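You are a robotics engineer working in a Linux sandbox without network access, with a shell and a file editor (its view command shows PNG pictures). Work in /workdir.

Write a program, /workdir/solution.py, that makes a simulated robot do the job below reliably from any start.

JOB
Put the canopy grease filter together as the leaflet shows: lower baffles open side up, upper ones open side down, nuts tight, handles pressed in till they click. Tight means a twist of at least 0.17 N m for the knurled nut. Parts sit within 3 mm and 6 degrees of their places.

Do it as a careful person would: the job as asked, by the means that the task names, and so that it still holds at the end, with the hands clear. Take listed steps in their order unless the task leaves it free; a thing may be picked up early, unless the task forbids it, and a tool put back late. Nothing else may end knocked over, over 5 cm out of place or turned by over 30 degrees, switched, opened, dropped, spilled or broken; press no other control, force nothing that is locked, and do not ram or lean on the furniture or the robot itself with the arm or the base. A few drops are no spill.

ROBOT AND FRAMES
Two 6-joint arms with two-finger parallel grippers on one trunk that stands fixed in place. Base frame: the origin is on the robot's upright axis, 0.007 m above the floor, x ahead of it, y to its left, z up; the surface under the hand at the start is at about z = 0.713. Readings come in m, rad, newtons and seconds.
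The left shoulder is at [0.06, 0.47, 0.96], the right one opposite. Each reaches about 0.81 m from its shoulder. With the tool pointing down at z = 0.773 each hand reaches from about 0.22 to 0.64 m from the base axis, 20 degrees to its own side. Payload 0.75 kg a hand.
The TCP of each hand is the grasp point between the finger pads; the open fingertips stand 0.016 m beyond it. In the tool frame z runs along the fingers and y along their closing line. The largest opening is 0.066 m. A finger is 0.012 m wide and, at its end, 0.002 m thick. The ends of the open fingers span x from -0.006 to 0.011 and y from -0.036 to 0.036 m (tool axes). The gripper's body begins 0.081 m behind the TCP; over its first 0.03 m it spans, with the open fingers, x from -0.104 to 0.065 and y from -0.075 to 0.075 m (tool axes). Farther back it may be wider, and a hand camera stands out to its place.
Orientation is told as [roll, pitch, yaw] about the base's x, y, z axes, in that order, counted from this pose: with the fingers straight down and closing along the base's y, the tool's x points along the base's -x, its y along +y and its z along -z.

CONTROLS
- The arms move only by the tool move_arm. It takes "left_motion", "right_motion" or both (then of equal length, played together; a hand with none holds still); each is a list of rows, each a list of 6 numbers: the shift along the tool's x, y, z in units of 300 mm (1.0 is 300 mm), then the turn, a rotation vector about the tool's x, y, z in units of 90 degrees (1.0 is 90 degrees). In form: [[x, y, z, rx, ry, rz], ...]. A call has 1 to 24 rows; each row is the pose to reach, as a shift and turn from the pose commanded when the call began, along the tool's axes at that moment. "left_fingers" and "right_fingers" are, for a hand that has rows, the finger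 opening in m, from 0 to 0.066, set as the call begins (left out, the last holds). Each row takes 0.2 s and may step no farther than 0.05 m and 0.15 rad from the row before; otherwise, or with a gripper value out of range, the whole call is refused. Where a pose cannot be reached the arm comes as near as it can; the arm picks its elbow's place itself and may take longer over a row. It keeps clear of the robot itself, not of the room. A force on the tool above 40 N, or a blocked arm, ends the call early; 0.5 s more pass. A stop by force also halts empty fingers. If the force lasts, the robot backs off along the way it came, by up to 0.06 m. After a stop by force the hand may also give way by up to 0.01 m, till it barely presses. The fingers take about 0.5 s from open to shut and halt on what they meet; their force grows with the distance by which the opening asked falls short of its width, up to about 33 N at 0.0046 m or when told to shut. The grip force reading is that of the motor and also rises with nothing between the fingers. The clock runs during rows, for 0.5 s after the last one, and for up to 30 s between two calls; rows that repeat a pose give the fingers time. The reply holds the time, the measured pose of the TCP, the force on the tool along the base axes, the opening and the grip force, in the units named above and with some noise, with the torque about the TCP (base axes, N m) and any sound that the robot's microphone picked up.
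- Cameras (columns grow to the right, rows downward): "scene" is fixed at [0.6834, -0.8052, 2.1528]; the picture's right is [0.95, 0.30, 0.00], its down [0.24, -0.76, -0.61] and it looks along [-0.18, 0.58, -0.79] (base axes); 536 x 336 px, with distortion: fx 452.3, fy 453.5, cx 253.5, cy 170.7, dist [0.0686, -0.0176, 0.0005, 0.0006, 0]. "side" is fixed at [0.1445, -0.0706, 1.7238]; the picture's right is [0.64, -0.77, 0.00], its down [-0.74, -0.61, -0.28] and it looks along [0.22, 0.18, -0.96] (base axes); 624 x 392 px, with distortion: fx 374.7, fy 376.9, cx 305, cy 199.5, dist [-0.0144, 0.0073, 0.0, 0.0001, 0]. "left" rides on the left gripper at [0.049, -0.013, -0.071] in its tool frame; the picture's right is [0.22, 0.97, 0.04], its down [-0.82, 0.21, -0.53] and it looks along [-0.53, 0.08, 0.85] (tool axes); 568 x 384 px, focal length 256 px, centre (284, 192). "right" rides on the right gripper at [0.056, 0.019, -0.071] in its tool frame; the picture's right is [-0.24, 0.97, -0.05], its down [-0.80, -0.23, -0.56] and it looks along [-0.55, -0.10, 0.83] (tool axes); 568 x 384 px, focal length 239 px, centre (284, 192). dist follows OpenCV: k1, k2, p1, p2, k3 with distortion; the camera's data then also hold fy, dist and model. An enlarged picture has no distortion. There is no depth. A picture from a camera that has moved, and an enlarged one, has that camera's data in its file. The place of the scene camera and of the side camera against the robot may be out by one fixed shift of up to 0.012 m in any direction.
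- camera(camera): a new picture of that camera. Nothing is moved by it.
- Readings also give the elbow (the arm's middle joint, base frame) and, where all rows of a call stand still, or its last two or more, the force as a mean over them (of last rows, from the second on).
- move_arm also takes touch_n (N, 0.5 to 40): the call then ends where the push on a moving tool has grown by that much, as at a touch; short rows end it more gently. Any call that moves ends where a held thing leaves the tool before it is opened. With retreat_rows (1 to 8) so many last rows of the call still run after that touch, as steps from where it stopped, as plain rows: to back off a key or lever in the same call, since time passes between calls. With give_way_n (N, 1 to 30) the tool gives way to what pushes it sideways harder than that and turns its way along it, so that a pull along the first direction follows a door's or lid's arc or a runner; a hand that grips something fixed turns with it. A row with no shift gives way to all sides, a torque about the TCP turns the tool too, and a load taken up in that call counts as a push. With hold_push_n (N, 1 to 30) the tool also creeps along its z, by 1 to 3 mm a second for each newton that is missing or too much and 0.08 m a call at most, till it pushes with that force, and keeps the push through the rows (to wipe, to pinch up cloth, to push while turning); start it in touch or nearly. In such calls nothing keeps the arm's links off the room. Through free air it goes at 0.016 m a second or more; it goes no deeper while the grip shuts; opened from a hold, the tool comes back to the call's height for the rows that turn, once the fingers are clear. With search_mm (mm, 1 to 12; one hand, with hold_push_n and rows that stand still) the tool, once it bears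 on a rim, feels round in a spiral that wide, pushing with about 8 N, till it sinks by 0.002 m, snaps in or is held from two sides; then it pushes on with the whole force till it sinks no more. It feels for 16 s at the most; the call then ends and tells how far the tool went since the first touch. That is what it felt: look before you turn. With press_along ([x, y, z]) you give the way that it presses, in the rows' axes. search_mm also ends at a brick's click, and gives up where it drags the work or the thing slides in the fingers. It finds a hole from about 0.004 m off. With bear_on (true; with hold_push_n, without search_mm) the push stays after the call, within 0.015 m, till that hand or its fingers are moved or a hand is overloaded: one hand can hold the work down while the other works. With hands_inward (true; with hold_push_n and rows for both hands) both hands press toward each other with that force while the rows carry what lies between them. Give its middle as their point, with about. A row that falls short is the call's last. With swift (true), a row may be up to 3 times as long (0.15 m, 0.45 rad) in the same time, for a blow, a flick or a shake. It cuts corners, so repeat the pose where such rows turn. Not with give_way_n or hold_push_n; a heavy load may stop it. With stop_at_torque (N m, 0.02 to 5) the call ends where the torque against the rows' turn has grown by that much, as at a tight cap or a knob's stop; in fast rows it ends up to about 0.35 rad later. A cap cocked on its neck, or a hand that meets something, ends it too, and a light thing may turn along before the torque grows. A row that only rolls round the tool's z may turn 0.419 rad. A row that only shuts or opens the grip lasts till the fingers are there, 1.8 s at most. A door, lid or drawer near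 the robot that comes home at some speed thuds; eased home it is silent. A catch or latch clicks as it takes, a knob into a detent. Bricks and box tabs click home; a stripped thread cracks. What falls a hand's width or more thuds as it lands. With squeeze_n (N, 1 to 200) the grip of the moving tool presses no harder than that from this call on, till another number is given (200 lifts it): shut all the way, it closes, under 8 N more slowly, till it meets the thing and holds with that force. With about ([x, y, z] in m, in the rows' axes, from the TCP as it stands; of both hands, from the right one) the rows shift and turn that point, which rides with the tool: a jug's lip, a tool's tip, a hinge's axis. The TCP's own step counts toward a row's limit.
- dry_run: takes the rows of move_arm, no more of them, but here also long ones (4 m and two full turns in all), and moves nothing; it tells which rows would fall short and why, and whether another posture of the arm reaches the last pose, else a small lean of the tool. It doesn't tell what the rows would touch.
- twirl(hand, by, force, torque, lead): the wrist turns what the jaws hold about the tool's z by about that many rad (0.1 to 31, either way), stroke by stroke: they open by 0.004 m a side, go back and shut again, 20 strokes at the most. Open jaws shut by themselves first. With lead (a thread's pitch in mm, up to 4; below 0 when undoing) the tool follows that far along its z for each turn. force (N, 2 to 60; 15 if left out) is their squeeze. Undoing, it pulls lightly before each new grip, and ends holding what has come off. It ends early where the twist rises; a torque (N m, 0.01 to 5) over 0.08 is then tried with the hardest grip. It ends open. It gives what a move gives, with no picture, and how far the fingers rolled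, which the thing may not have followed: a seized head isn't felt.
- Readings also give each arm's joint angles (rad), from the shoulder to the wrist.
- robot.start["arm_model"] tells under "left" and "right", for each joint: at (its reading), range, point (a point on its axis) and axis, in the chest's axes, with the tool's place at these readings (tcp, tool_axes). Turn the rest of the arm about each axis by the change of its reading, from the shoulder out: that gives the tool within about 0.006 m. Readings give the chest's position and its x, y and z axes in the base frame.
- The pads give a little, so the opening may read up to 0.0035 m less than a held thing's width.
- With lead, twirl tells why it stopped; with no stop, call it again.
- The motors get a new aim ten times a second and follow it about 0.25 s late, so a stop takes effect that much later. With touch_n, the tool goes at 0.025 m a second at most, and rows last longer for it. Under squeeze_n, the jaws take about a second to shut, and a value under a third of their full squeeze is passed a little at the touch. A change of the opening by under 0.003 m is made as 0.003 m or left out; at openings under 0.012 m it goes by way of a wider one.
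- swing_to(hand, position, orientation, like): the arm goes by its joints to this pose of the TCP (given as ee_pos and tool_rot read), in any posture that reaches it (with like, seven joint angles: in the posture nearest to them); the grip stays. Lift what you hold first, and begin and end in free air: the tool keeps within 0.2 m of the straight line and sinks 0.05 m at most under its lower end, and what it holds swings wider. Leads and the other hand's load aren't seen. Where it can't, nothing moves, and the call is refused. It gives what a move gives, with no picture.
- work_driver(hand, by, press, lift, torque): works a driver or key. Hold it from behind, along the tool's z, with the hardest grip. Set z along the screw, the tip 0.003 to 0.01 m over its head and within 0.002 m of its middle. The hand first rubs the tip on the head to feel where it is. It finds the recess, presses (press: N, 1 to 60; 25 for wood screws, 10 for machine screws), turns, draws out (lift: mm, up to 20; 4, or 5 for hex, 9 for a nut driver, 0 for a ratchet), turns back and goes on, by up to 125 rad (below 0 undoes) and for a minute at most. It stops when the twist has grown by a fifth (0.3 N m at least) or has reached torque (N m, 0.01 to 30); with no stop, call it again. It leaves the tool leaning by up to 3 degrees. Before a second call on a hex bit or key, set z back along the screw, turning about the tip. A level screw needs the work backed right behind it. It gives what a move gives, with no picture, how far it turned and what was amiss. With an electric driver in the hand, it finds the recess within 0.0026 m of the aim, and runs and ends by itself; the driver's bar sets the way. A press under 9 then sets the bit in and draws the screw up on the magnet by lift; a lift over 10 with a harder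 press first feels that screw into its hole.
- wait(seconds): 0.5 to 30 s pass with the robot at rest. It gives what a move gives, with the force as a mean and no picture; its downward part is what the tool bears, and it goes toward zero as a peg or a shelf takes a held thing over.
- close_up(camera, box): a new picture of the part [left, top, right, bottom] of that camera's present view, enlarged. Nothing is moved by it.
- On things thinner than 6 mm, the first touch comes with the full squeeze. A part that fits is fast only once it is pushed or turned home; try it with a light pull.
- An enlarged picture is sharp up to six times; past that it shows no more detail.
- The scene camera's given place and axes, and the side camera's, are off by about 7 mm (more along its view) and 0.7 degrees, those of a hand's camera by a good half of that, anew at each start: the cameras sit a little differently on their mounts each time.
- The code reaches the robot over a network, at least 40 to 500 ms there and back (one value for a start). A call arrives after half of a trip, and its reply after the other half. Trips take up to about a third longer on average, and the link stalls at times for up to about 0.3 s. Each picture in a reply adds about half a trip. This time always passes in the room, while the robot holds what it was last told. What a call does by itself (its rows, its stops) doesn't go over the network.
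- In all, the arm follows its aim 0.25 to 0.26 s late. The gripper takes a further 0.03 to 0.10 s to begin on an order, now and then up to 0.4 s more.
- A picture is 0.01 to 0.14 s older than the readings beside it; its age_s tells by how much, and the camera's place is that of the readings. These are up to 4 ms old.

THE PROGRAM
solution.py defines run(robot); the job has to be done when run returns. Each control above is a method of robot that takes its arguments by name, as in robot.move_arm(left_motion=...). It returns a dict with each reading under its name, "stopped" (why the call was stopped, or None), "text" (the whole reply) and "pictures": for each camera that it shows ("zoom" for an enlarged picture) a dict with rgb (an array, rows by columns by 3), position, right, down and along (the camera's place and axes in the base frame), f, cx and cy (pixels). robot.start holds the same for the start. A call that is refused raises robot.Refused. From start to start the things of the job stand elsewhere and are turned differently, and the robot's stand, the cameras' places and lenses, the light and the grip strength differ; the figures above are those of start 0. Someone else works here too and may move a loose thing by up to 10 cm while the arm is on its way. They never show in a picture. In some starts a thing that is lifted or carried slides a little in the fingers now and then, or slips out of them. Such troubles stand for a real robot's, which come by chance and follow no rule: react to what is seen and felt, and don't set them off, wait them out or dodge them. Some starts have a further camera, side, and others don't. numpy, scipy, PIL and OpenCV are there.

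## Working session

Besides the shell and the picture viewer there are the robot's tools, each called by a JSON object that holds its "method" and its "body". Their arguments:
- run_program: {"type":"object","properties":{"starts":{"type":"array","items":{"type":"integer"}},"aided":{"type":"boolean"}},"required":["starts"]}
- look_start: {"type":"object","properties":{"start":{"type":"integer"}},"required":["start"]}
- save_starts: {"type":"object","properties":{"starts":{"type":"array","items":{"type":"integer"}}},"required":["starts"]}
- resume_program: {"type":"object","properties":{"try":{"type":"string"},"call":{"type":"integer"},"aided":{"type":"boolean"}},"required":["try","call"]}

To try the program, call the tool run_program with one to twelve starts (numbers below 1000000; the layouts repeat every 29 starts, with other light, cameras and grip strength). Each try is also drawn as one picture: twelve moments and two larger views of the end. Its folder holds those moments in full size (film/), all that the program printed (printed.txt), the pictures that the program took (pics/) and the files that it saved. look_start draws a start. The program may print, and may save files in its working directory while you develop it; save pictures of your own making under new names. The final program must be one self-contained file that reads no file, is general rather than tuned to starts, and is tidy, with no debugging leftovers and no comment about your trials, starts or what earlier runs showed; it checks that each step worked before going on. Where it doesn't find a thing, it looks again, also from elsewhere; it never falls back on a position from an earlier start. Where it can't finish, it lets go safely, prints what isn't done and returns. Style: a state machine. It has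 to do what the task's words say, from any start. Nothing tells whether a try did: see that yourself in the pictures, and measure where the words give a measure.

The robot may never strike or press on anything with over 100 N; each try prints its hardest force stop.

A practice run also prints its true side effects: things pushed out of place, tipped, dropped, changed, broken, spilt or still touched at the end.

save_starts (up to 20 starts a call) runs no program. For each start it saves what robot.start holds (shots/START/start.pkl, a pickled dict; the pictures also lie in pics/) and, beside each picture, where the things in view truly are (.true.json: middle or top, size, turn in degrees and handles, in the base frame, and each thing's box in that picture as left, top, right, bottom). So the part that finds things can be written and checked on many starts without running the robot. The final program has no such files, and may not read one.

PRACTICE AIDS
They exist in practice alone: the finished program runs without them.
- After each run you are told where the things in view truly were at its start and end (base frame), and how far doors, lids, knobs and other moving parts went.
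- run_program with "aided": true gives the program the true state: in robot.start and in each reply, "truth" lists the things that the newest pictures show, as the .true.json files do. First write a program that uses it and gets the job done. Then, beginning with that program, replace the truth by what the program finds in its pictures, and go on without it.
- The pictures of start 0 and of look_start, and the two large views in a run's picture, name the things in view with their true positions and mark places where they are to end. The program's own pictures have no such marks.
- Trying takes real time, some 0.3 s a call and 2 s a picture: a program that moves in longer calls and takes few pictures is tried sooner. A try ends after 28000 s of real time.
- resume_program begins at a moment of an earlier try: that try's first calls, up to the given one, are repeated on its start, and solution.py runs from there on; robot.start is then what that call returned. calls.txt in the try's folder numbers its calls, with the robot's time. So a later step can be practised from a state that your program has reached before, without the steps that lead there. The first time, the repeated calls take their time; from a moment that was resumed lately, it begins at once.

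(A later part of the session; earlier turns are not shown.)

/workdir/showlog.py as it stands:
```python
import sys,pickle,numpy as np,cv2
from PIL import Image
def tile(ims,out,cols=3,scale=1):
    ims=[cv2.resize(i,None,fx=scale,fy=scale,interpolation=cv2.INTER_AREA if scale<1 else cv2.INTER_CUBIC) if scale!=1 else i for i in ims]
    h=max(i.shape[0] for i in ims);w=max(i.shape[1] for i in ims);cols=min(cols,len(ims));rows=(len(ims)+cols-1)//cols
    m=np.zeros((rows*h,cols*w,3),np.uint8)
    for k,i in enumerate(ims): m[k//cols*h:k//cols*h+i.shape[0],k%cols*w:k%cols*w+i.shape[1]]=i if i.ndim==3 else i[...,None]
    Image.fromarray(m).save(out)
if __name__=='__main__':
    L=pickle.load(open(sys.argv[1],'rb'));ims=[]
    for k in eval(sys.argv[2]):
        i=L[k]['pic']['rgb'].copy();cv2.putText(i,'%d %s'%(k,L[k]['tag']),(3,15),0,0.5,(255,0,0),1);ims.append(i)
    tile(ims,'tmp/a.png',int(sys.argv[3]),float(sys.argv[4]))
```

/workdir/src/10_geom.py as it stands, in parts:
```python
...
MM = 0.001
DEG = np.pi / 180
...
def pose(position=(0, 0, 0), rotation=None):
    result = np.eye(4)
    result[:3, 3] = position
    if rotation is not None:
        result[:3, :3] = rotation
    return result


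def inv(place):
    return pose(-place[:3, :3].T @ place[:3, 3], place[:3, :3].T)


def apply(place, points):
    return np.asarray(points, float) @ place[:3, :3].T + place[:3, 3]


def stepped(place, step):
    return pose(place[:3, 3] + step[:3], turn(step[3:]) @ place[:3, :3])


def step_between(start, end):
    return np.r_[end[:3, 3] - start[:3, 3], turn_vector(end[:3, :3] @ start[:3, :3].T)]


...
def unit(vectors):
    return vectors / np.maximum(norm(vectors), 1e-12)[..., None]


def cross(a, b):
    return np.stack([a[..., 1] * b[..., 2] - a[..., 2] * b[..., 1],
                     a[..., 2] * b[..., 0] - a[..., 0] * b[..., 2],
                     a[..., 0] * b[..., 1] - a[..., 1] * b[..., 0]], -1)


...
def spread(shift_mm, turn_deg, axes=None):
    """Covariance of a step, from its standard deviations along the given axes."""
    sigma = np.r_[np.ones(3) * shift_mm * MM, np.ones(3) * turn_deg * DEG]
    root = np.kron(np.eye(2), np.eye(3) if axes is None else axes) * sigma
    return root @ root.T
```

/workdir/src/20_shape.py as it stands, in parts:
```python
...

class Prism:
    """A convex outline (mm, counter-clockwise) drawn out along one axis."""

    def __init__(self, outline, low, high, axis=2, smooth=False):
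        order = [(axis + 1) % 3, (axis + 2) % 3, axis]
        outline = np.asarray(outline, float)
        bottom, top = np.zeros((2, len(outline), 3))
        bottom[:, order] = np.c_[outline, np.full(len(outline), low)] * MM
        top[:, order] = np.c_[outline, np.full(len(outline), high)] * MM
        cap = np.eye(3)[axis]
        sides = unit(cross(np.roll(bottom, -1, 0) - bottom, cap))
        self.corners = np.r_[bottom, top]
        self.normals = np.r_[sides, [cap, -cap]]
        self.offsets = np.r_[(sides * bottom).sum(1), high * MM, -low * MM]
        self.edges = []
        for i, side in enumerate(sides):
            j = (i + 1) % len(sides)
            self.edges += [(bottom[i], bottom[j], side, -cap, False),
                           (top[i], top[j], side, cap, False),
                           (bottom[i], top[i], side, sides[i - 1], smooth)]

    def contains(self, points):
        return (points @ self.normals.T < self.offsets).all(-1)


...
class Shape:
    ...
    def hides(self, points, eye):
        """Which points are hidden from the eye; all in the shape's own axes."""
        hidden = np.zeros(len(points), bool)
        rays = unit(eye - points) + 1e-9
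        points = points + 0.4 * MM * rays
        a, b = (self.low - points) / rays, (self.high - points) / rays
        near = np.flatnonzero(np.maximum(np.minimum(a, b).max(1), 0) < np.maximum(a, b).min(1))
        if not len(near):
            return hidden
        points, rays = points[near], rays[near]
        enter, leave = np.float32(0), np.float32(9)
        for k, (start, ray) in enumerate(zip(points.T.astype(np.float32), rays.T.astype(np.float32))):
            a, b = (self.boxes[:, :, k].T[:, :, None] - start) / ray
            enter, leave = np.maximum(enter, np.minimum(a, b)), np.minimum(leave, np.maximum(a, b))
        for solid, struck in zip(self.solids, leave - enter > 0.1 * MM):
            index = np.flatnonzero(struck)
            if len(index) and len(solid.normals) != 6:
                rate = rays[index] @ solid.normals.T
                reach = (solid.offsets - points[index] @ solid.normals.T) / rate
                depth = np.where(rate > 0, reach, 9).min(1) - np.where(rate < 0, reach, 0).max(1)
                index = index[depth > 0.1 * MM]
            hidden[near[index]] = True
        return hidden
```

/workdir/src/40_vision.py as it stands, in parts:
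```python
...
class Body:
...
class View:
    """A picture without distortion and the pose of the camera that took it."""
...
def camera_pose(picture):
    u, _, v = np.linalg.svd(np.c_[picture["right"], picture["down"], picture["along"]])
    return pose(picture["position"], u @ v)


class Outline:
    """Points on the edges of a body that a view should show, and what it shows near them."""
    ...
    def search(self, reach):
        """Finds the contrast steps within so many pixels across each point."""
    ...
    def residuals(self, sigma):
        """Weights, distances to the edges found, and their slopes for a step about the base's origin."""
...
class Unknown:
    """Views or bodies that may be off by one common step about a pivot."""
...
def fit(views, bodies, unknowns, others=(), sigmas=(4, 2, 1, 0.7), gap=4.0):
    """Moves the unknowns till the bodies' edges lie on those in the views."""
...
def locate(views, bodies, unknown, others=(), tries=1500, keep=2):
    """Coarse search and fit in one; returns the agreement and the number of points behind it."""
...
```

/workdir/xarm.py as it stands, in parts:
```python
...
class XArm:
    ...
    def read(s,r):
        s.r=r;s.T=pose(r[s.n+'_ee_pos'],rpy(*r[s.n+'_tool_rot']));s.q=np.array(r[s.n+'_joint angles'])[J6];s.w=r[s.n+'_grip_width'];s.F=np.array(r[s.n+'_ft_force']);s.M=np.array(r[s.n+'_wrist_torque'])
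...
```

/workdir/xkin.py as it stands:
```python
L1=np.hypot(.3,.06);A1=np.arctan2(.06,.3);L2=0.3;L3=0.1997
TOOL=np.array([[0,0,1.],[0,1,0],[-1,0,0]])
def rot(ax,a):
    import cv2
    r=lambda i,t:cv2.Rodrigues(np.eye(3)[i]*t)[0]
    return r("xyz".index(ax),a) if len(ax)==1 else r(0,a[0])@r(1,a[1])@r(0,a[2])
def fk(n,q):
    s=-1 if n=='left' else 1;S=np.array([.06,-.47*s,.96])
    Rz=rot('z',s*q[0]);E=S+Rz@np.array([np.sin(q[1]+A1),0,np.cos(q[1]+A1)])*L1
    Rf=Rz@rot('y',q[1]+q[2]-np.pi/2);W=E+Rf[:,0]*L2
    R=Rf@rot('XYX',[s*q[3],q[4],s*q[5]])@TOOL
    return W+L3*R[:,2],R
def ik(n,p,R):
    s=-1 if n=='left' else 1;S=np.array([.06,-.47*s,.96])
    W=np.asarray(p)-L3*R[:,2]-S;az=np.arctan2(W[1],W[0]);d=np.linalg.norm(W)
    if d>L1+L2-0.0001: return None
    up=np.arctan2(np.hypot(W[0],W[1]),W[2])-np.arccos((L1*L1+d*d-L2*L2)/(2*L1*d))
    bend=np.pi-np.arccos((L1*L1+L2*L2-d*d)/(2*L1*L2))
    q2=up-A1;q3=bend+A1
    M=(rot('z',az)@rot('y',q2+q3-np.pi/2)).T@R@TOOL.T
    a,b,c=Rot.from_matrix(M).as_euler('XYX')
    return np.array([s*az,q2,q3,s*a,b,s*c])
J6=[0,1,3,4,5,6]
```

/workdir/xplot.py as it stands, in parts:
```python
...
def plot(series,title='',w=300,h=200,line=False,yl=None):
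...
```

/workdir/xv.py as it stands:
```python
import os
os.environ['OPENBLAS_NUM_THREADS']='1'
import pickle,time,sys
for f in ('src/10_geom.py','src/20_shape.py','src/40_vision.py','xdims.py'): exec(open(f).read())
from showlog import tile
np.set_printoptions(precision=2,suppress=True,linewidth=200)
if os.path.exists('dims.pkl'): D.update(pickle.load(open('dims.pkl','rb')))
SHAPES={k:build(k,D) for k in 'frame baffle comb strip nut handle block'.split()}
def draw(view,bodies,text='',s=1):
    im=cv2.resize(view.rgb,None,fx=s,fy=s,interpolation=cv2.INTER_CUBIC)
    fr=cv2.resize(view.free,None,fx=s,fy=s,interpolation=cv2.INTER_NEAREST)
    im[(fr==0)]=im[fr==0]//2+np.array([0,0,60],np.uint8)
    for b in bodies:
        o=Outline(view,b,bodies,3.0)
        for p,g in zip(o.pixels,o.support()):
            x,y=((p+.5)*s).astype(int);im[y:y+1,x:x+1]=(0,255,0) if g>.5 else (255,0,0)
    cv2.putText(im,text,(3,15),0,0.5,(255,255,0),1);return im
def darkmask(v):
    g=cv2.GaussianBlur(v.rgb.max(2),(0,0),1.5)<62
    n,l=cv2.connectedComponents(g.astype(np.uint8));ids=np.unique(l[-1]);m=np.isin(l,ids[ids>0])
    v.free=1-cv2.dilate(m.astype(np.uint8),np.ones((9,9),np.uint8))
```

View /workdir/tmp/a.png

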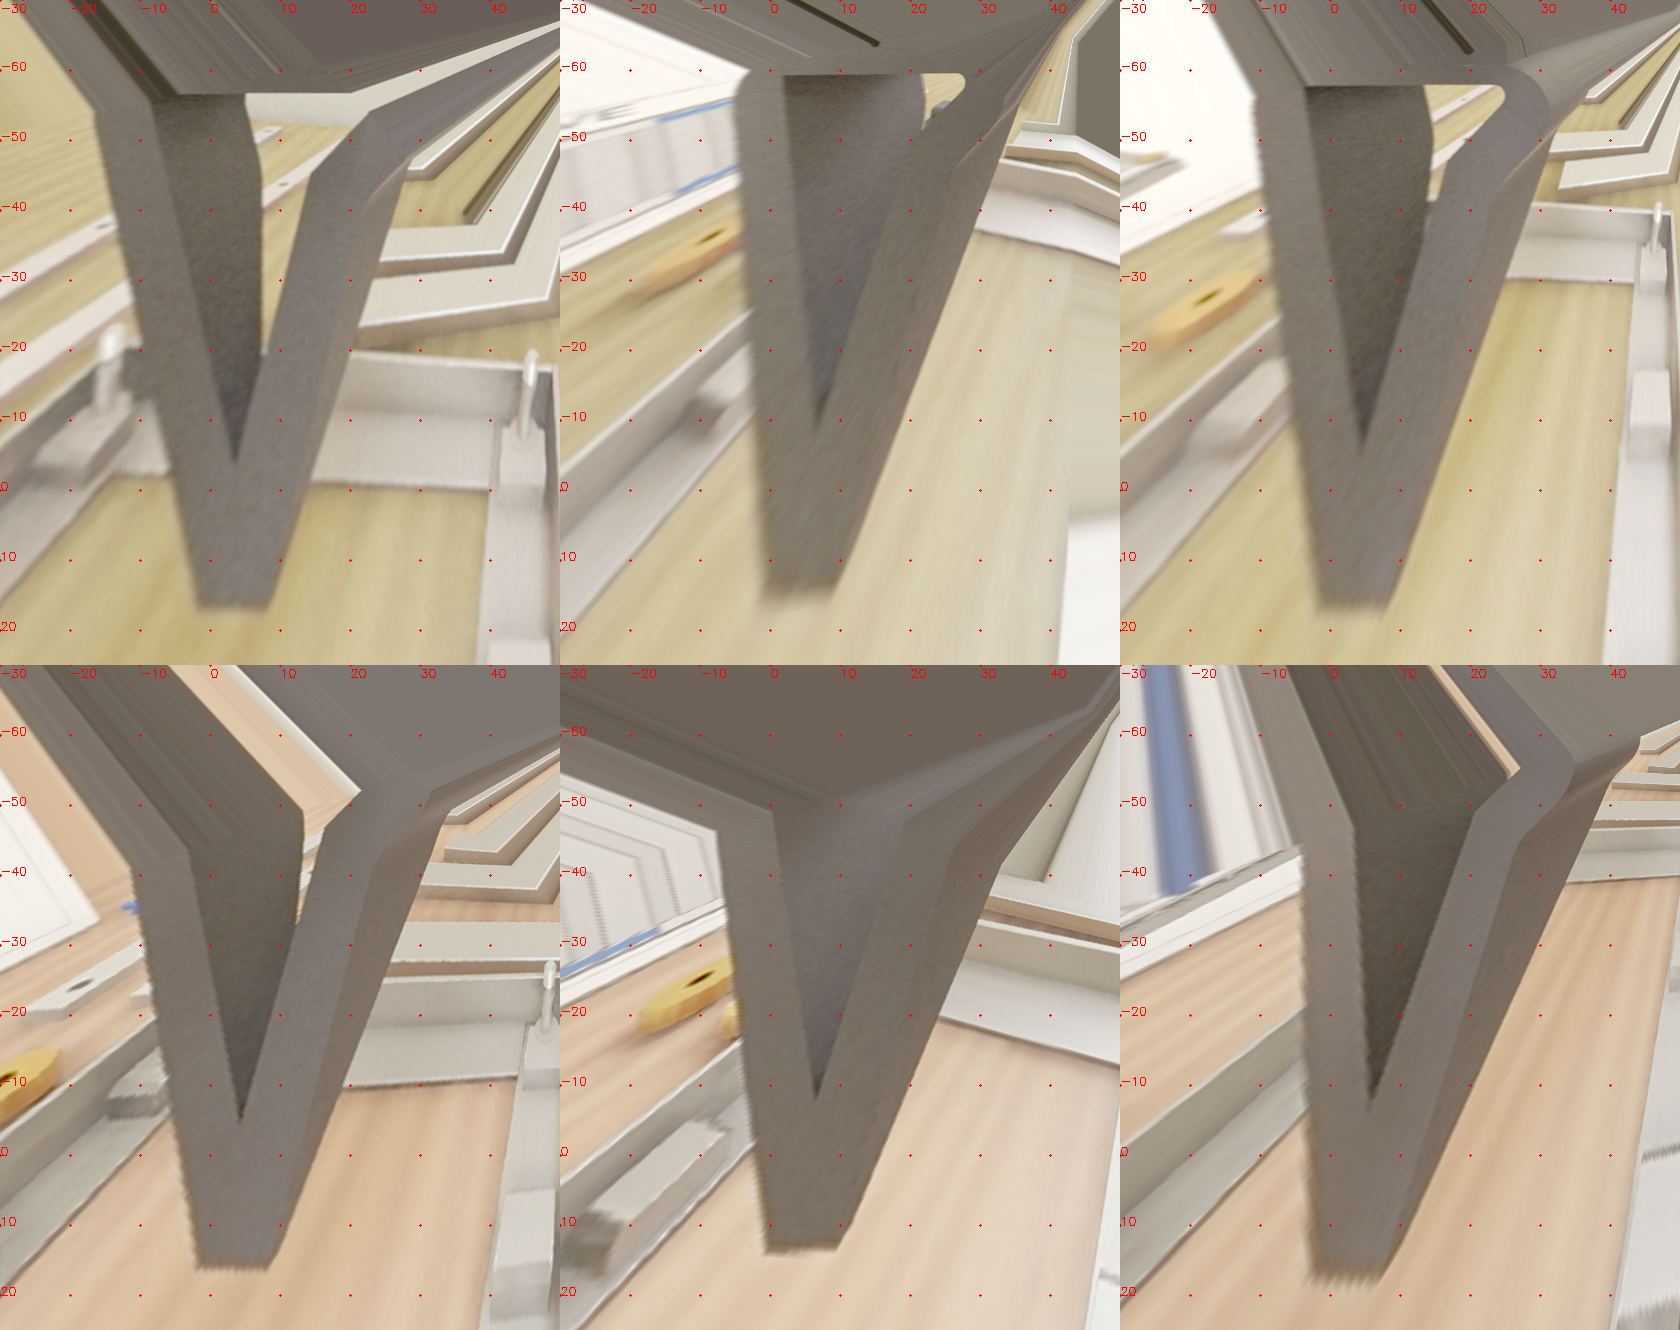

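```bash
cd /workdir && python3 - <<'E'
s=open('src/20_shape.py').read()
a=s.index('class Prism');b=s.index('        self.edges = []')
s=s[:a]+'''class Prism:
    """A convex outline (mm, counter-clockwise) drawn out along one axis; it may taper to another."""

    def __init__(self, outline, low, high, axis=2, smooth=False, taper=None):
        order = [(axis + 1) % 3, (axis + 2) % 3, axis]
        bottom, top = np.zeros((2, len(outline), 3))
        bottom[:, order] = np.c_[np.array(outline), np.full(len(outline), low)] * MM
        top[:, order] = np.c_[np.array(outline if taper is None else taper), np.full(len(outline), high)] * MM
        cap = np.eye(3)[axis]
        sides = unit(cross(np.roll(bottom, -1, 0) - bottom, top - bottom))
        self.corners = np.r_[bottom, top]
        self.normals = np.r_[sides, [cap, -cap]]
        self.offsets = np.r_[(sides * bottom).sum(1), high * MM, -low * MM]
        self.square = np.abs(self.normals).max(1).min() > 0.9999
'''+s[b:]
s=s.replace("if len(index) and len(solid.normals) != 6:","if len(index) and not solid.square:")
open('src/20_shape.py','w').write(s)
E
cat > t11.py <<'E'
from xv import *
from scipy.optimize import least_squares
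import glob
MS={1:[4.55,.89,2.03,.05,-.42,0], 3:[.44,.89,.09,.09,-.19,0], 7:[-1.9,-1.45,4.13,-.23,-.26,0], 10:[7.39,-3.15,-4.4,0,.52,0], 13:[-4.71,-.08,9.04,-.22,.36,0]}
SC=np.array([MM]*3+[DEG]*3)
def solids(P,w):
    x0,x1,y0,t,X0,X1,Y0,T=P;h=w*500
    rect=lambda a,b,c,d:[(a,min(c,d)),(b,min(c,d)),(b,max(c,d)),(a,max(c,d))]
    return [Prism(rect(X0,X1,s*(h+Y0),s*(h+T)),-30,16,taper=rect(x0,x1,s*(h+y0),s*(h+t))) for s in (-1,1)]
P=np.array([-1.5,8.5,0,1.2,-7.5,20,0,22.])
sets=[]
for s in MS:
    L=[l for l in pickle.load(open(f'runs/008_start{s}/log.pkl','rb')) if l['tag']=='fing'];sets.append((L[:6],np.array(MS[s]),np.array([.4,.4,3,.15,.15,.4])))
for f in sorted(glob.glob('runs/007*/log.pkl'))[:6]:
    A=pickle.load(open(f,'rb'))
    for c in ('left','right'):
        L=[l for l in A if l['tag']=='fing' and l['cam']==c][:6]
        for l in L: l['mount']=inv(pose(l['p'],l['R']))@camera_pose(l['pic']) if 'mount' not in l else l['mount']
        sets.append((L,np.zeros(6),np.array([5,5,5,.35,.35,.35])))
    del A
def body(P,w): SHAPES['f']=Shape(solids(P,w),spacing=.5*MM);return Body('f',np.eye(4))
X=[]
for L,m,sg in sets:
    v=View(L[0]['pic'],L[0]['mount']);r=locate([v],[body(P,L[0]['w'])],Unknown(v,spread(5,.4)),keep=3);X.append(step_between(L[0]['mount'],v.pose)/SC)
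X=np.array(X)
for it,sig in enumerate((5,3,2,1.2,1,1)):
    obs=[]
    for k,(L,m,sg) in enumerate(sets):
        for l in L:
            v=View(l['pic'],stepped(L[0]['mount'],X[k]*SC));b=body(P,l['w']);o=Outline(v,b,(),6.).search(int(2.5*sig)+1);w,d,_=o.residuals(sig);g=(w>.6)&o.rim
            obs.append((k,l['w'],v.focal,v.centre,b.shape.edge[o.index[g]],b.shape.share[o.index[g]],o.across[g],(o.pixels*o.across).sum(1)[g]+d[g]))
    def res(P,x,ob):
        k,w,f,c,e,sh,ac,t=ob;E=np.array([e[:2] for s in solids(P,w) for e in s.edges]);p=apply(inv(stepped(sets[k][0][0]['mount'],x*SC)),E[e,0]+sh[:,None]*(E[e,1]-E[e,0]))
        return ((c+f*p[:,:2]/p[:,2:])*ac).sum(1)-t
    n=8+6*len(sets);H=np.eye(n)*1e-4;g=np.zeros(n);rr=[]
    for ob in obs:
        k=ob[0];r=res(P,X[k],ob);J=np.zeros((len(r),n));rr.append(r)
        for i in range(8): J[:,i]=(res(P+np.eye(8)[i]*1e-3,X[k],ob)-r)*1e3
        for i in range(6): J[:,8+6*k+i]=(res(P,X[k]+np.eye(6)[i]*1e-3,ob)-r)*1e3
        w=1/(1+(r/sig)**2);H+=J.T*w@J;g-=J.T*w@r
    for k,(L,m,sg) in enumerate(sets): i=np.arange(6)+8+6*k;H[i,i]+=1/sg**2;g[i]-=(X[k]-m)/sg**2
    d=np.linalg.solve(H,g);P=P+d[:8];X=X+d[8:].reshape(-1,6);print(P,np.median(np.abs(np.concatenate(rr))))
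for k,(L,m,sg) in enumerate(sets): print(L[0]['cam'],X[k]-m,stepped(L[0]['mount'],X[k]*SC)[:3,3]*1e3)
tile([draw(View(l['pic'],stepped(sets[k][0][0]['mount'],X[k]*SC)),[body(P,l['w'])]) for k in (1,6) for l in [sets[k][0][i] for i in (0,1,5)]],'tmp/a.png',3)
E
python3 t11.py
```

```text
[-1.22  8.92  0.18  1.27 -8.53 19.42  0.81 22.91] 1.1651863730649836
[-0.97  9.27  0.24  1.26 -9.15 19.05  1.3  23.36] 0.7803035890286338
[-0.72  9.58  0.24  1.25 -9.41 19.04  1.57 23.39] 0.5422245109454593
[-0.22 10.05  0.22  1.3  -9.43 19.21  1.68 23.19] 0.34486660319376483
[-0.01 10.23  0.19  1.35 -9.56 19.34  1.8  22.99] 0.27599182692858903
[ 0.06 10.27  0.16  1.4  -9.8  19.41  1.95 22.83] 0.25351664393019746
left [ 2.58  1.09  1.02  0.04 -0.57  0.5 ] [ 59.16  -5.28 -65.55]
left [-1.03 -1.01  8.19  0.14 -0.01 -0.52] [ 47.19 -16.78 -62.13]
left [ 0.39  0.24  5.24  0.75 -0.07 -0.3 ] [ 51.06  -8.79 -56.2 ]
left [-4.67  0.47 15.61  0.22 -0.45 -0.82] [ 56.49 -12.91 -57.6 ]
left [ 2.65 -0.02  1.03 -0.09 -0.68  0.02] [ 57.03 -10.64 -61.26]
left [ 3.44 -0.9  -6.95  0.29 -0.57  0.61] [ 52.98  -8.64 -75.58]
right [-3.5  -0.17  7.92  0.25 -0.46  0.66] [ 43.22  17.98 -57.46]
left [-3.72  0.11  3.35  0.39 -0.4  -0.06] [ 45.56  -9.62 -66.99]
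right [-2.61 -4.89  3.03 -0.59  0.38 -1.51] [ 47.58   3.77 -65.3 ]
left [-1.53  1.56 -3.56  0.18 -0.69  0.42] [ 52.7   -7.17 -69.11]
right [-2.25  1.25  9.34 -0.07 -0.4   0.47] [ 55.45  15.73 -61.46]
left [ 4.63 -2.75  1.38 -0.33 -0.28  0.15] [ 59.82 -14.98 -68.78]
right [ 3.65 -2.52  6.39 -0.19  0.04 -0.24] [ 50.52   8.92 -60.4 ]
left [ 3.55  3.34 -1.21  1.01 -0.4   0.54] [ 50.96 -13.59 -71.92]
right [-0.52 -5.99  2.98  0.9   0.75 -0.42] [ 52.95   1.77 -66.41]
left [ 5.7   4.83 -0.6  -0.18 -0.58  0.17] [ 60.65  -8.42 -70.76]
right [ 4.18  2.63 -0.81  0.11 -0.72  0.34] [ 52.18  14.19 -67.34]
```

View /workdir/tmp/a.png

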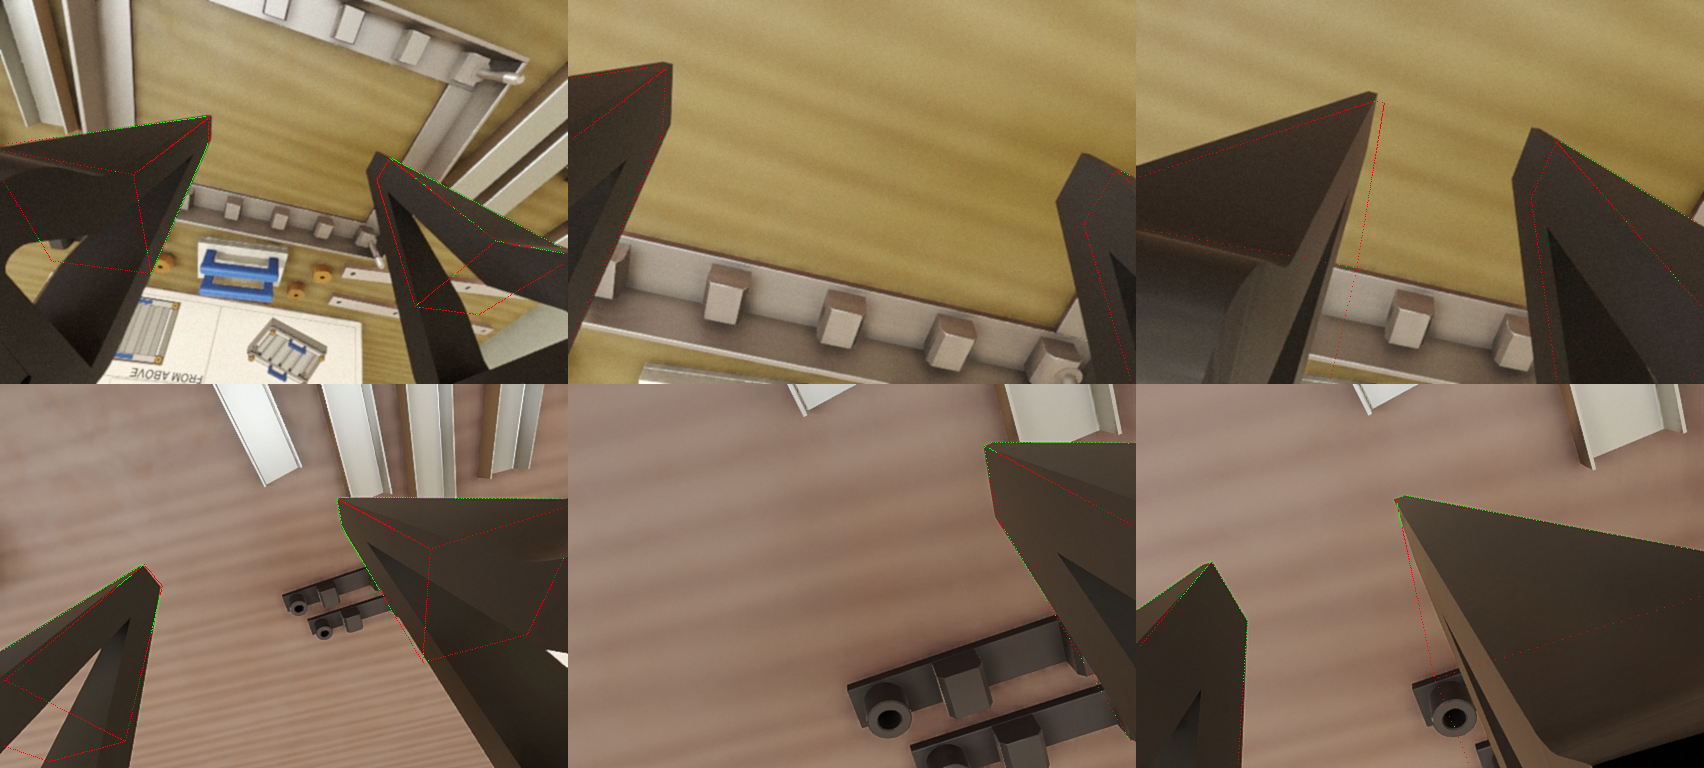

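```bash
cd /workdir && python3 - <<'E'
s=open('t11.py').read()
s=s.replace("def body(P,w): SHAPES['f']=Shape(solids(P,w),spacing=.5*MM);","def body(P,w): SHAPES['f']=Shape(solids(P,w),spacing=.5*MM);SHAPES['f'].smooth[:]=True;q=SHAPES['f'].points[:,2]<-.025;SHAPES['f'].first[q]=SHAPES['f'].second[q];")
a=s.index("    v=View(L[0]['pic'],L[0]['mount']);r=locate");b=s.index("X=np.array(X)")
s=s[:a]+'''    vs=[]
    for l in (L[0],):
        p=dict(l['pic']);p['rgb']=np.repeat(np.uint8(np.clip((p['rgb'].max(2,keepdims=True)-65.)*8,0,200)),3,2);vs.append(View(p,L[0]['mount']))
    v=vs[0];fit(vs,[body(P,L[0]['w'])],[Unknown(vs,spread(8,.3))],sigmas=(16,12,8,8,6,4,3,2,1.5),gap=3);X.append(step_between(L[0]['mount'],v.pose)/SC)
'''+s[b:]
s=s.replace("(5,3,2,1.2,1,1)","(5,4,3,3,2,2,1.2,1,1,1,1,1)")
open('t11.py','w').write(s)
E
python3 t11.py
```

```text
[ -1.65   7.67   0.19   2.1  -12.38  18.38   1.63  20.47] 1.399954764172307
[ -1.79   7.71   0.12   2.07 -15.06  17.71   2.85  21.31] 0.7912374159517412
[ -1.74   8.     0.02   1.81 -16.44  17.41   3.57  21.9 ] 0.41426134151018346
[ -1.62   8.23  -0.02   1.69 -17.29  17.37   4.05  22.09] 0.2837203669031396
[ -1.54   8.38  -0.06   1.61 -17.66  17.33   4.3   22.3 ] 0.2045407367387
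[ -1.52   8.42  -0.07   1.6  -17.82  17.33   4.39  22.34] 0.17790623433603514
[ -1.51   8.44  -0.08   1.59 -17.78  17.32   4.4   22.38] 0.1672156749153011
[ -1.5    8.44  -0.08   1.6  -17.76  17.32   4.41  22.38] 0.16290211657002374
[ -1.5    8.44  -0.08   1.6  -17.76  17.32   4.41  22.38] 0.16082319598275774
[ -1.5    8.44  -0.08   1.6  -17.76  17.32   4.41  22.39] 0.1608459277111649
[ -1.5    8.44  -0.08   1.6  -17.76  17.32   4.41  22.38] 0.1607375712807695
[ -1.5    8.44  -0.08   1.6  -17.76  17.32   4.41  22.38] 0.1606488076768855
left [-0.25  0.94  0.97  0.01  0.04  0.43] [ 56.32  -5.44 -65.6 ]
left [ 0.16 -0.04 -0.64 -0.18  0.05  0.06] [ 48.37 -15.81 -70.96]
left [-0.03  0.45  1.01  0.03  0.01 -0.09] [ 50.65  -8.57 -60.43]
left [ 0.2   0.42 -0.77  0.01  0.02 -0.01] [ 61.36 -12.96 -73.98]
left [-0.01  0.17  0.65  0.1  -0.06  0.06] [ 54.37 -10.45 -61.64]
left [ 0.88 -2.47 -6.16 -0.47 -0.33  0.23] [ 50.42 -10.21 -74.79]
right [-6.01 -1.1   8.21 -0.33 -0.03  0.36] [ 40.72  17.05 -57.17]
left [-6.64 -0.59  3.73  0.05  0.21 -0.28] [ 42.64 -10.31 -66.62]
right [-2.9  -0.27 -4.32 -0.17  0.66 -0.15] [ 47.28   8.38 -72.64]
left [-4.43  1.05 -3.31 -0.03 -0.11  0.24] [ 49.81  -7.68 -68.86]
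right [-5.03  1.52  8.93 -0.08  0.29  0.6 ] [ 52.67  16.   -61.86]
left [ 1.58 -2.32  1.45 -0.18  0.42  0.29] [ 56.77 -14.55 -68.71]
right [ 6.41  0.46 -5.17  0.09 -0.32  0.52] [ 53.28  11.89 -71.96]
left [ 0.95  1.08 -0.23 -0.11 -0.2  -0.03] [ 48.36 -15.86 -70.93]
right [ 0.95 -3.96 -6.36 -0.16  0.62  0.41] [ 54.42   3.8  -75.75]
left [ 2.88  5.08 -1.14  0.06  0.12  0.22] [ 57.83  -8.17 -71.31]
right [ 1.28  2.45 -0.53  0.04 -0.12  0.3 ] [ 49.28  14.02 -67.06]
```

View /workdir/tmp/a.png

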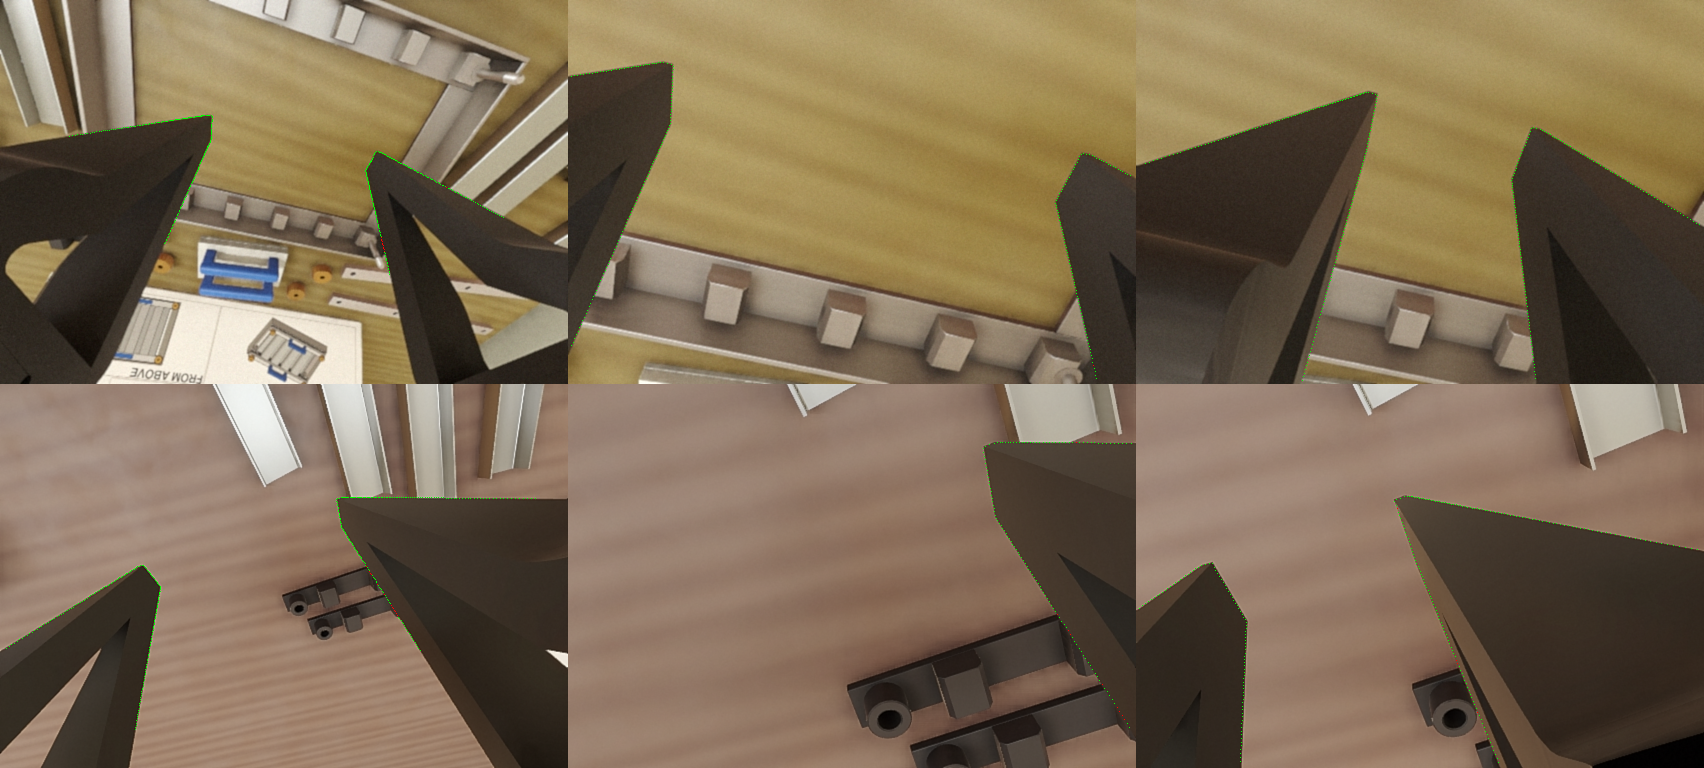

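```bash
cd /workdir && cat xplot.py | head -3; cat > t12.py <<'E'
from xv import *
from xplot import plot
Rot=Rotation;exec(open('xkin.py').read());n='left'
def jac(n,q): T=pose(*fk(n,q));return np.array([step_between(T,pose(*fk(n,q+1e-5*e)))*1e5 for e in np.eye(6)]).T
Ms=[[m for m in pickle.load(open(f'runs/008_start{s}/moves.pkl','rb')) if m['arm']==n] for s in (1,3,7,10,13)];ims=[]
tau=lambda m:jac(n,m['q']).T@np.r_[m['F'],m['M']]
for j in range(6):
    ims.append(plot([(np.array([tau(m)[j] for m in M]),np.array([m['q'][j]-m['qc'][j] for m in M])) for M in Ms],'err vs tau q%d'%(j+1)))
for j in range(6): ims.append(plot([(np.array([np.clip(m['qc'][j]-m['q0'][j],-.3,.3) for m in M if m['tag']=='rand']),np.array([m['q'][j]-m['qc'][j] for m in M if m['tag']=='rand'])) for M in Ms],'err vs move q%d'%(j+1)))
M=[m for m in pickle.load(open('runs/009_start10/moves.pkl','rb')) if m['tag'] in('up','down','rest')];k=np.arange(len(M))
for j in range(6): ims.append(plot([(k,np.array([m['qc'][j] for m in M])),(k,np.array([m['q'][j] for m in M]))],'q%d'%(j+1),line=True))
for j in range(6): ims.append(plot([(k,np.array([tau(m)[j] for m in M]))],'tau%d'%(j+1),line=True))
tile(ims,'tmp/a.png',6)
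E
python3 t12.py
```

```text
import numpy as np,cv2
def plot(series,title='',w=300,h=200,line=False,yl=None):
    im=np.full((h,w,3),255,np.uint8);X=np.concatenate([s[0] for s in series]);Y=np.concatenate([s[1] for s in series])
```

View /workdir/tmp/a.png

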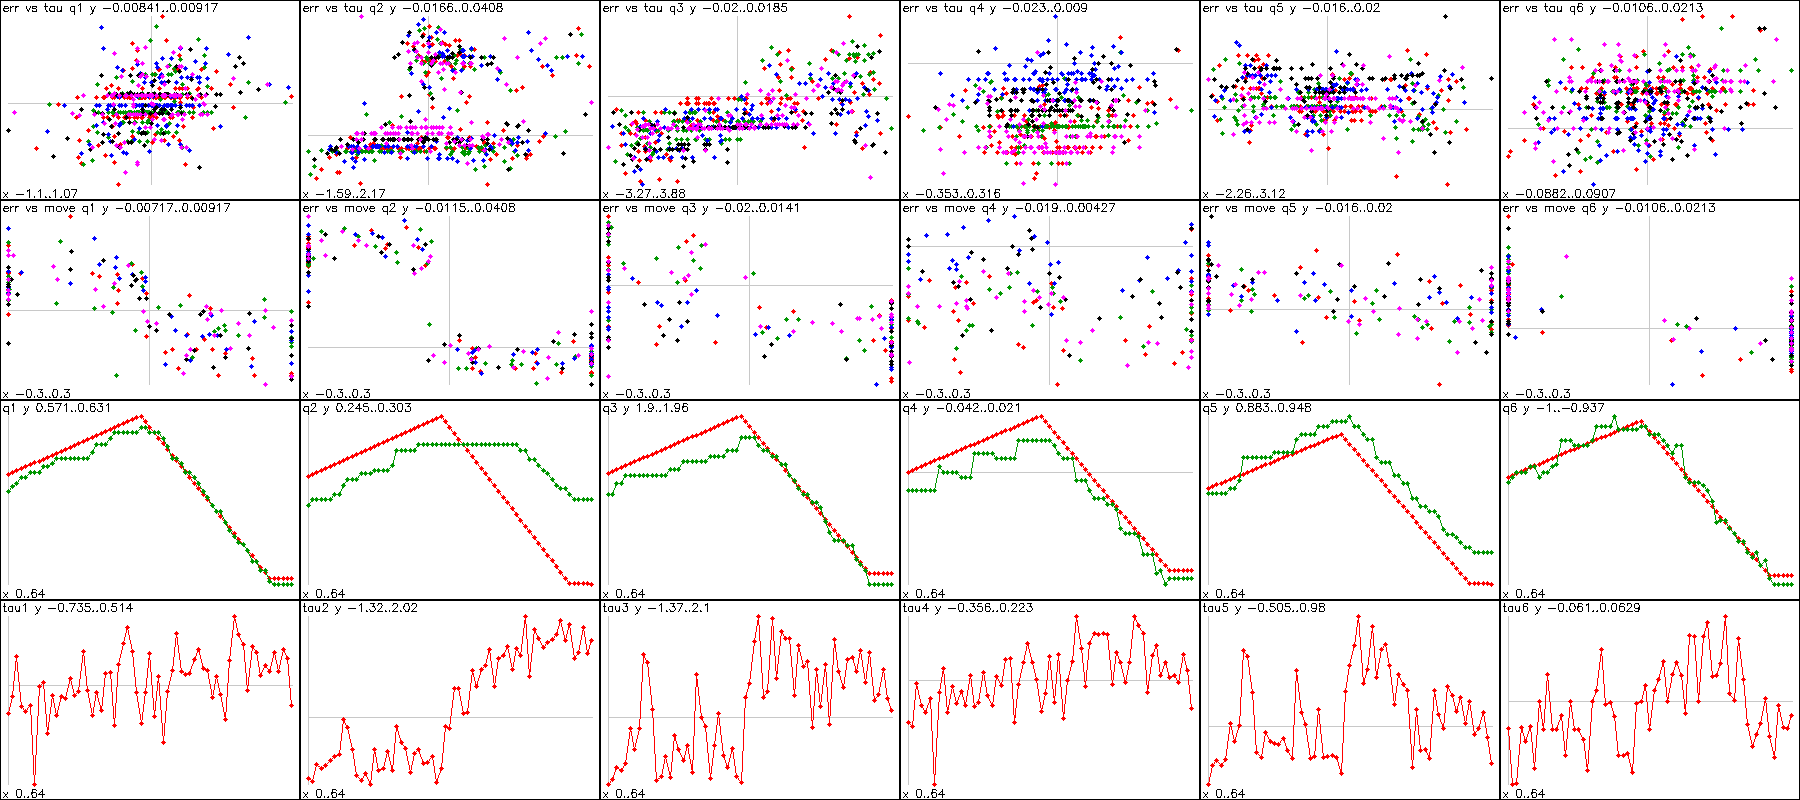

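```bash
cd /workdir && ls runs/009_start10 runs/009_start10/pics | head -20; cat runs/009_start10/pics/$(ls runs/009_start10/pics | grep json | tail -3 | head -1); head -c 600 runs/009_start10/calls.txt; python3 -c "
import pickle
s=pickle.load(open('shots/3/start.pkl','rb'))
for c in ('left','scene'): print({k:v for k,v in s['pictures'][c].items() if k!='rgb'})
print({k:v for k,v in s.items() if k not in('pictures','text')})
L=pickle.load(open('runs/009_start10/log.pkl','rb'));print({k:v for k,v in L[1]['pic'].items() if k!='rgb'})"
```

```text
runs/009_start10:
calls.txt
film
film.png
log.pkl
moves.pkl
pics
printed.txt
solution.py

runs/009_start10/pics:
000_left.json
000_left.png
000_right.json
000_right.png
000_scene.json
000_scene.png
000_side.json
000_side.png
003_zoom.json
{"position": [0.4032, 0.3242, 0.8553], "right": [-0.0461, 0.9944, 0.0949], "down": [0.8679, -0.0071, 0.4966], "along": [0.4945, 0.1053, -0.8628], "f": 268.4, "cx": 284.0, "cy": 192.0, "age_s": 0.135}1 3.3 s move_arm
2 4.8 s move_arm
3 5.0 s close_up
4 8.7 s move_arm
5 9.9 s move_arm
6 11.2 s move_arm
7 12.1 s move_arm
8 12.9 s move_arm
9 13.8 s move_arm
10 14.7 s move_arm
11 15.6 s move_arm
12 16.5 s move_arm
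13 17.4 s move_arm
14 18.2 s move_arm
15 19.1 s move_arm
16 19.9 s move_arm
17 20.8 s move_arm
18 21.7 s move_arm
19 22.5 s move_arm
20 23.4 s move_arm
21 24.2 s move_arm
22 25.1 s move_arm
23 26.0 s move_arm
24 26.9 s move_arm
25 27.7 s move_arm
26 28.6 s move_arm
27 29.4 s move_arm
28 30.3 s move_arm
29 31.2 s move_arm
30 32.0 s move_arm
31 32.9 s move_arm
32 33.7 s move_arm
33 34.{'position': array([0.3529, 0.3708, 1.0221]), 'right': array([-0.2293,  0.9733,  0.0106]), 'down': array([0.7625, 0.1729, 0.6234]), 'along': array([ 0.6049,  0.1511, -0.7818]), 'f': 243.1, 'cx': 284.0, 'cy': 192.0, 'age_s': 0.03}
{'position': array([ 0.7541, -0.2927,  1.5848]), 'right': array([0.6789, 0.7343, 0.    ]), 'down': array([ 0.5991, -0.5539, -0.5782]), 'along': array([-0.4246,  0.3925, -0.8159]), 'f': 303.9, 'cx': 261.5, 'cy': 174.1, 'fy': 304.5, 'dist': array([ 0.1   , -0.0247, -0.0028,  0.0006,  0.    ]), 'model': 'radial', 'age_s': 0.088}
{'stopped': None, 't': 0.0, 'left_ee_pos': [0.3999, 0.3876, 0.9512], 'left_tool_rot': [0.002, 0.011, 0.0], 'left_ft_force': [0.4, 0.2, -0.3], 'left_wrist_torque': [0.01, 0.02, 0.0], 'left_grip_width': 0.0659, 'left_grip_force': 0.0, 'left_joint angles': [0.237, 0.04, 0.0, 1.894, 0.002, 1.22, 0.236], 'left_elbow': [0.129, 0.4529, 1.2569], 'right_ee_pos': [0.3517, -0.0417, 0.9776], 'right_tool_rot': [-0.012, 0.007, 0.0], 'right_ft_force': [0.3, 0.1, -0.1], 'right_wrist_torque': [0.02, -0.01, 0.01], 'right_grip_width': 0.0659, 'right_grip_force': 0.1, 'right_joint angles': [0.974, 0.611, 0.0, 0.939, 0.0, 1.604, 0.974], 'right_elbow': [0.184, -0.2869, 1.1708], 'chest position': [0.0002, 0.0001, 0.9601], 'chest axes': [[1.0, 0.0001, 0.0], [-0.0001, 1.0, 0.0], [0.0, 0.0, 1.0]], 'arm_model': {'left': {'at': [0.23719, 0.03944, 0.0, 1.89403, 0.00122, 1.21946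, 0.23597], 'range': [[-3.05433, 3.05433], [-1.81514, 1.22173], [0.0, 0.0], [0.03491, 3.10669], [-3.05433, 3.05433], [-1.8326, 2.19911], [-3.05433, 3.05433]], 'point': [[0.06, 0.47, -0.048], [0.06, 0.47, 0.0], [0.06, 0.47, 0.0], [0.1294, 0.4532, 0.2974], [0.3111, 0.4093, 0.2265], [0.402, 0.3874, 0.191], [0.4008, 0.3875, 0.0862]], 'axis': [[0.0, 0.0, -1.0], [0.2349, 0.972, 0.0], [0.0, 0.0, 0.0], [0.2349, 0.972, 0.0], [-0.9088, 0.2196, 0.3548], [0.2345, 0.9721, -0.0011], [0.0112, -0.0016, 0.9999]], 'slides': [False, False, False, False, False, False, False], 'tcp': [0.3998, 0.3877, -0.0088], 'tool_axes': [[-0.9999, -0.0001, 0.0104], [-0.0001, 1.0, 0.0016], [-0.0104, 0.0016, -0.9999]]}, 'right': {'at': [0.97354, 0.61156, 0.0, 0.93969, -0.00087, 1.60413, 0.9732], 'range': [[-3.05433, 3.05433], [-1.81514, 1.22173], [0.0, 0.0], [0.03491, 3.10669], [-3.05433, 3.05433], [-1.8326, 2.19911], [-3.05433, 3.05433]], 'point': [[0.06, -0.47, -0.0481], [0.06, -0.47, 0.0], [0.06, -0.47, 0.0], [0.1843, -0.2873, 0.2115], [0.2967, -0.1219, 0.2154], [0.3529, -0.0392, 0.2173], [0.3522, -0.0405, 0.1126]], 'axis': [[0.0, 0.0, 1.0], [-0.8269, 0.5623, 0.0], [0.0, 0.0, 0.0], [-0.8269, 0.5623, 0.0], [0.5622, 0.8268, 0.0196], [-0.8269, 0.5623, -0.0009], [-0.007, -0.0118, -0.9999]], 'slides': [False, False, False, False, False, False, False], 'tcp': [0.3516, -0.0416, 0.0176], 'tool_axes': [[-1.0, 0.0004, 0.0062], [0.0003, 0.9999, -0.0118], [-0.0062, -0.0118, -0.9999]]}}}
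{'position': array([0.3643, 0.3069, 0.9236]), 'right': array([0.9738, 0.2053, 0.0979]), 'down': array([ 0.1215, -0.8334,  0.5392]), 'along': array([ 0.1922, -0.5131, -0.8365]), 'f': 268.4, 'cx': 284.0, 'cy': 192.0, 'age_s': 0.141}
```

```bash
cd /workdir && python3 - <<'E'
from showlog import *
ims=[pickle.load(open(f'shots/{s}/start.pkl','rb'))['pictures']['scene']['rgb'] for s in (1,2,4,5,7,11)]
tile(ims,'tmp/a.png',3)
E
```

```text
(no output)
```

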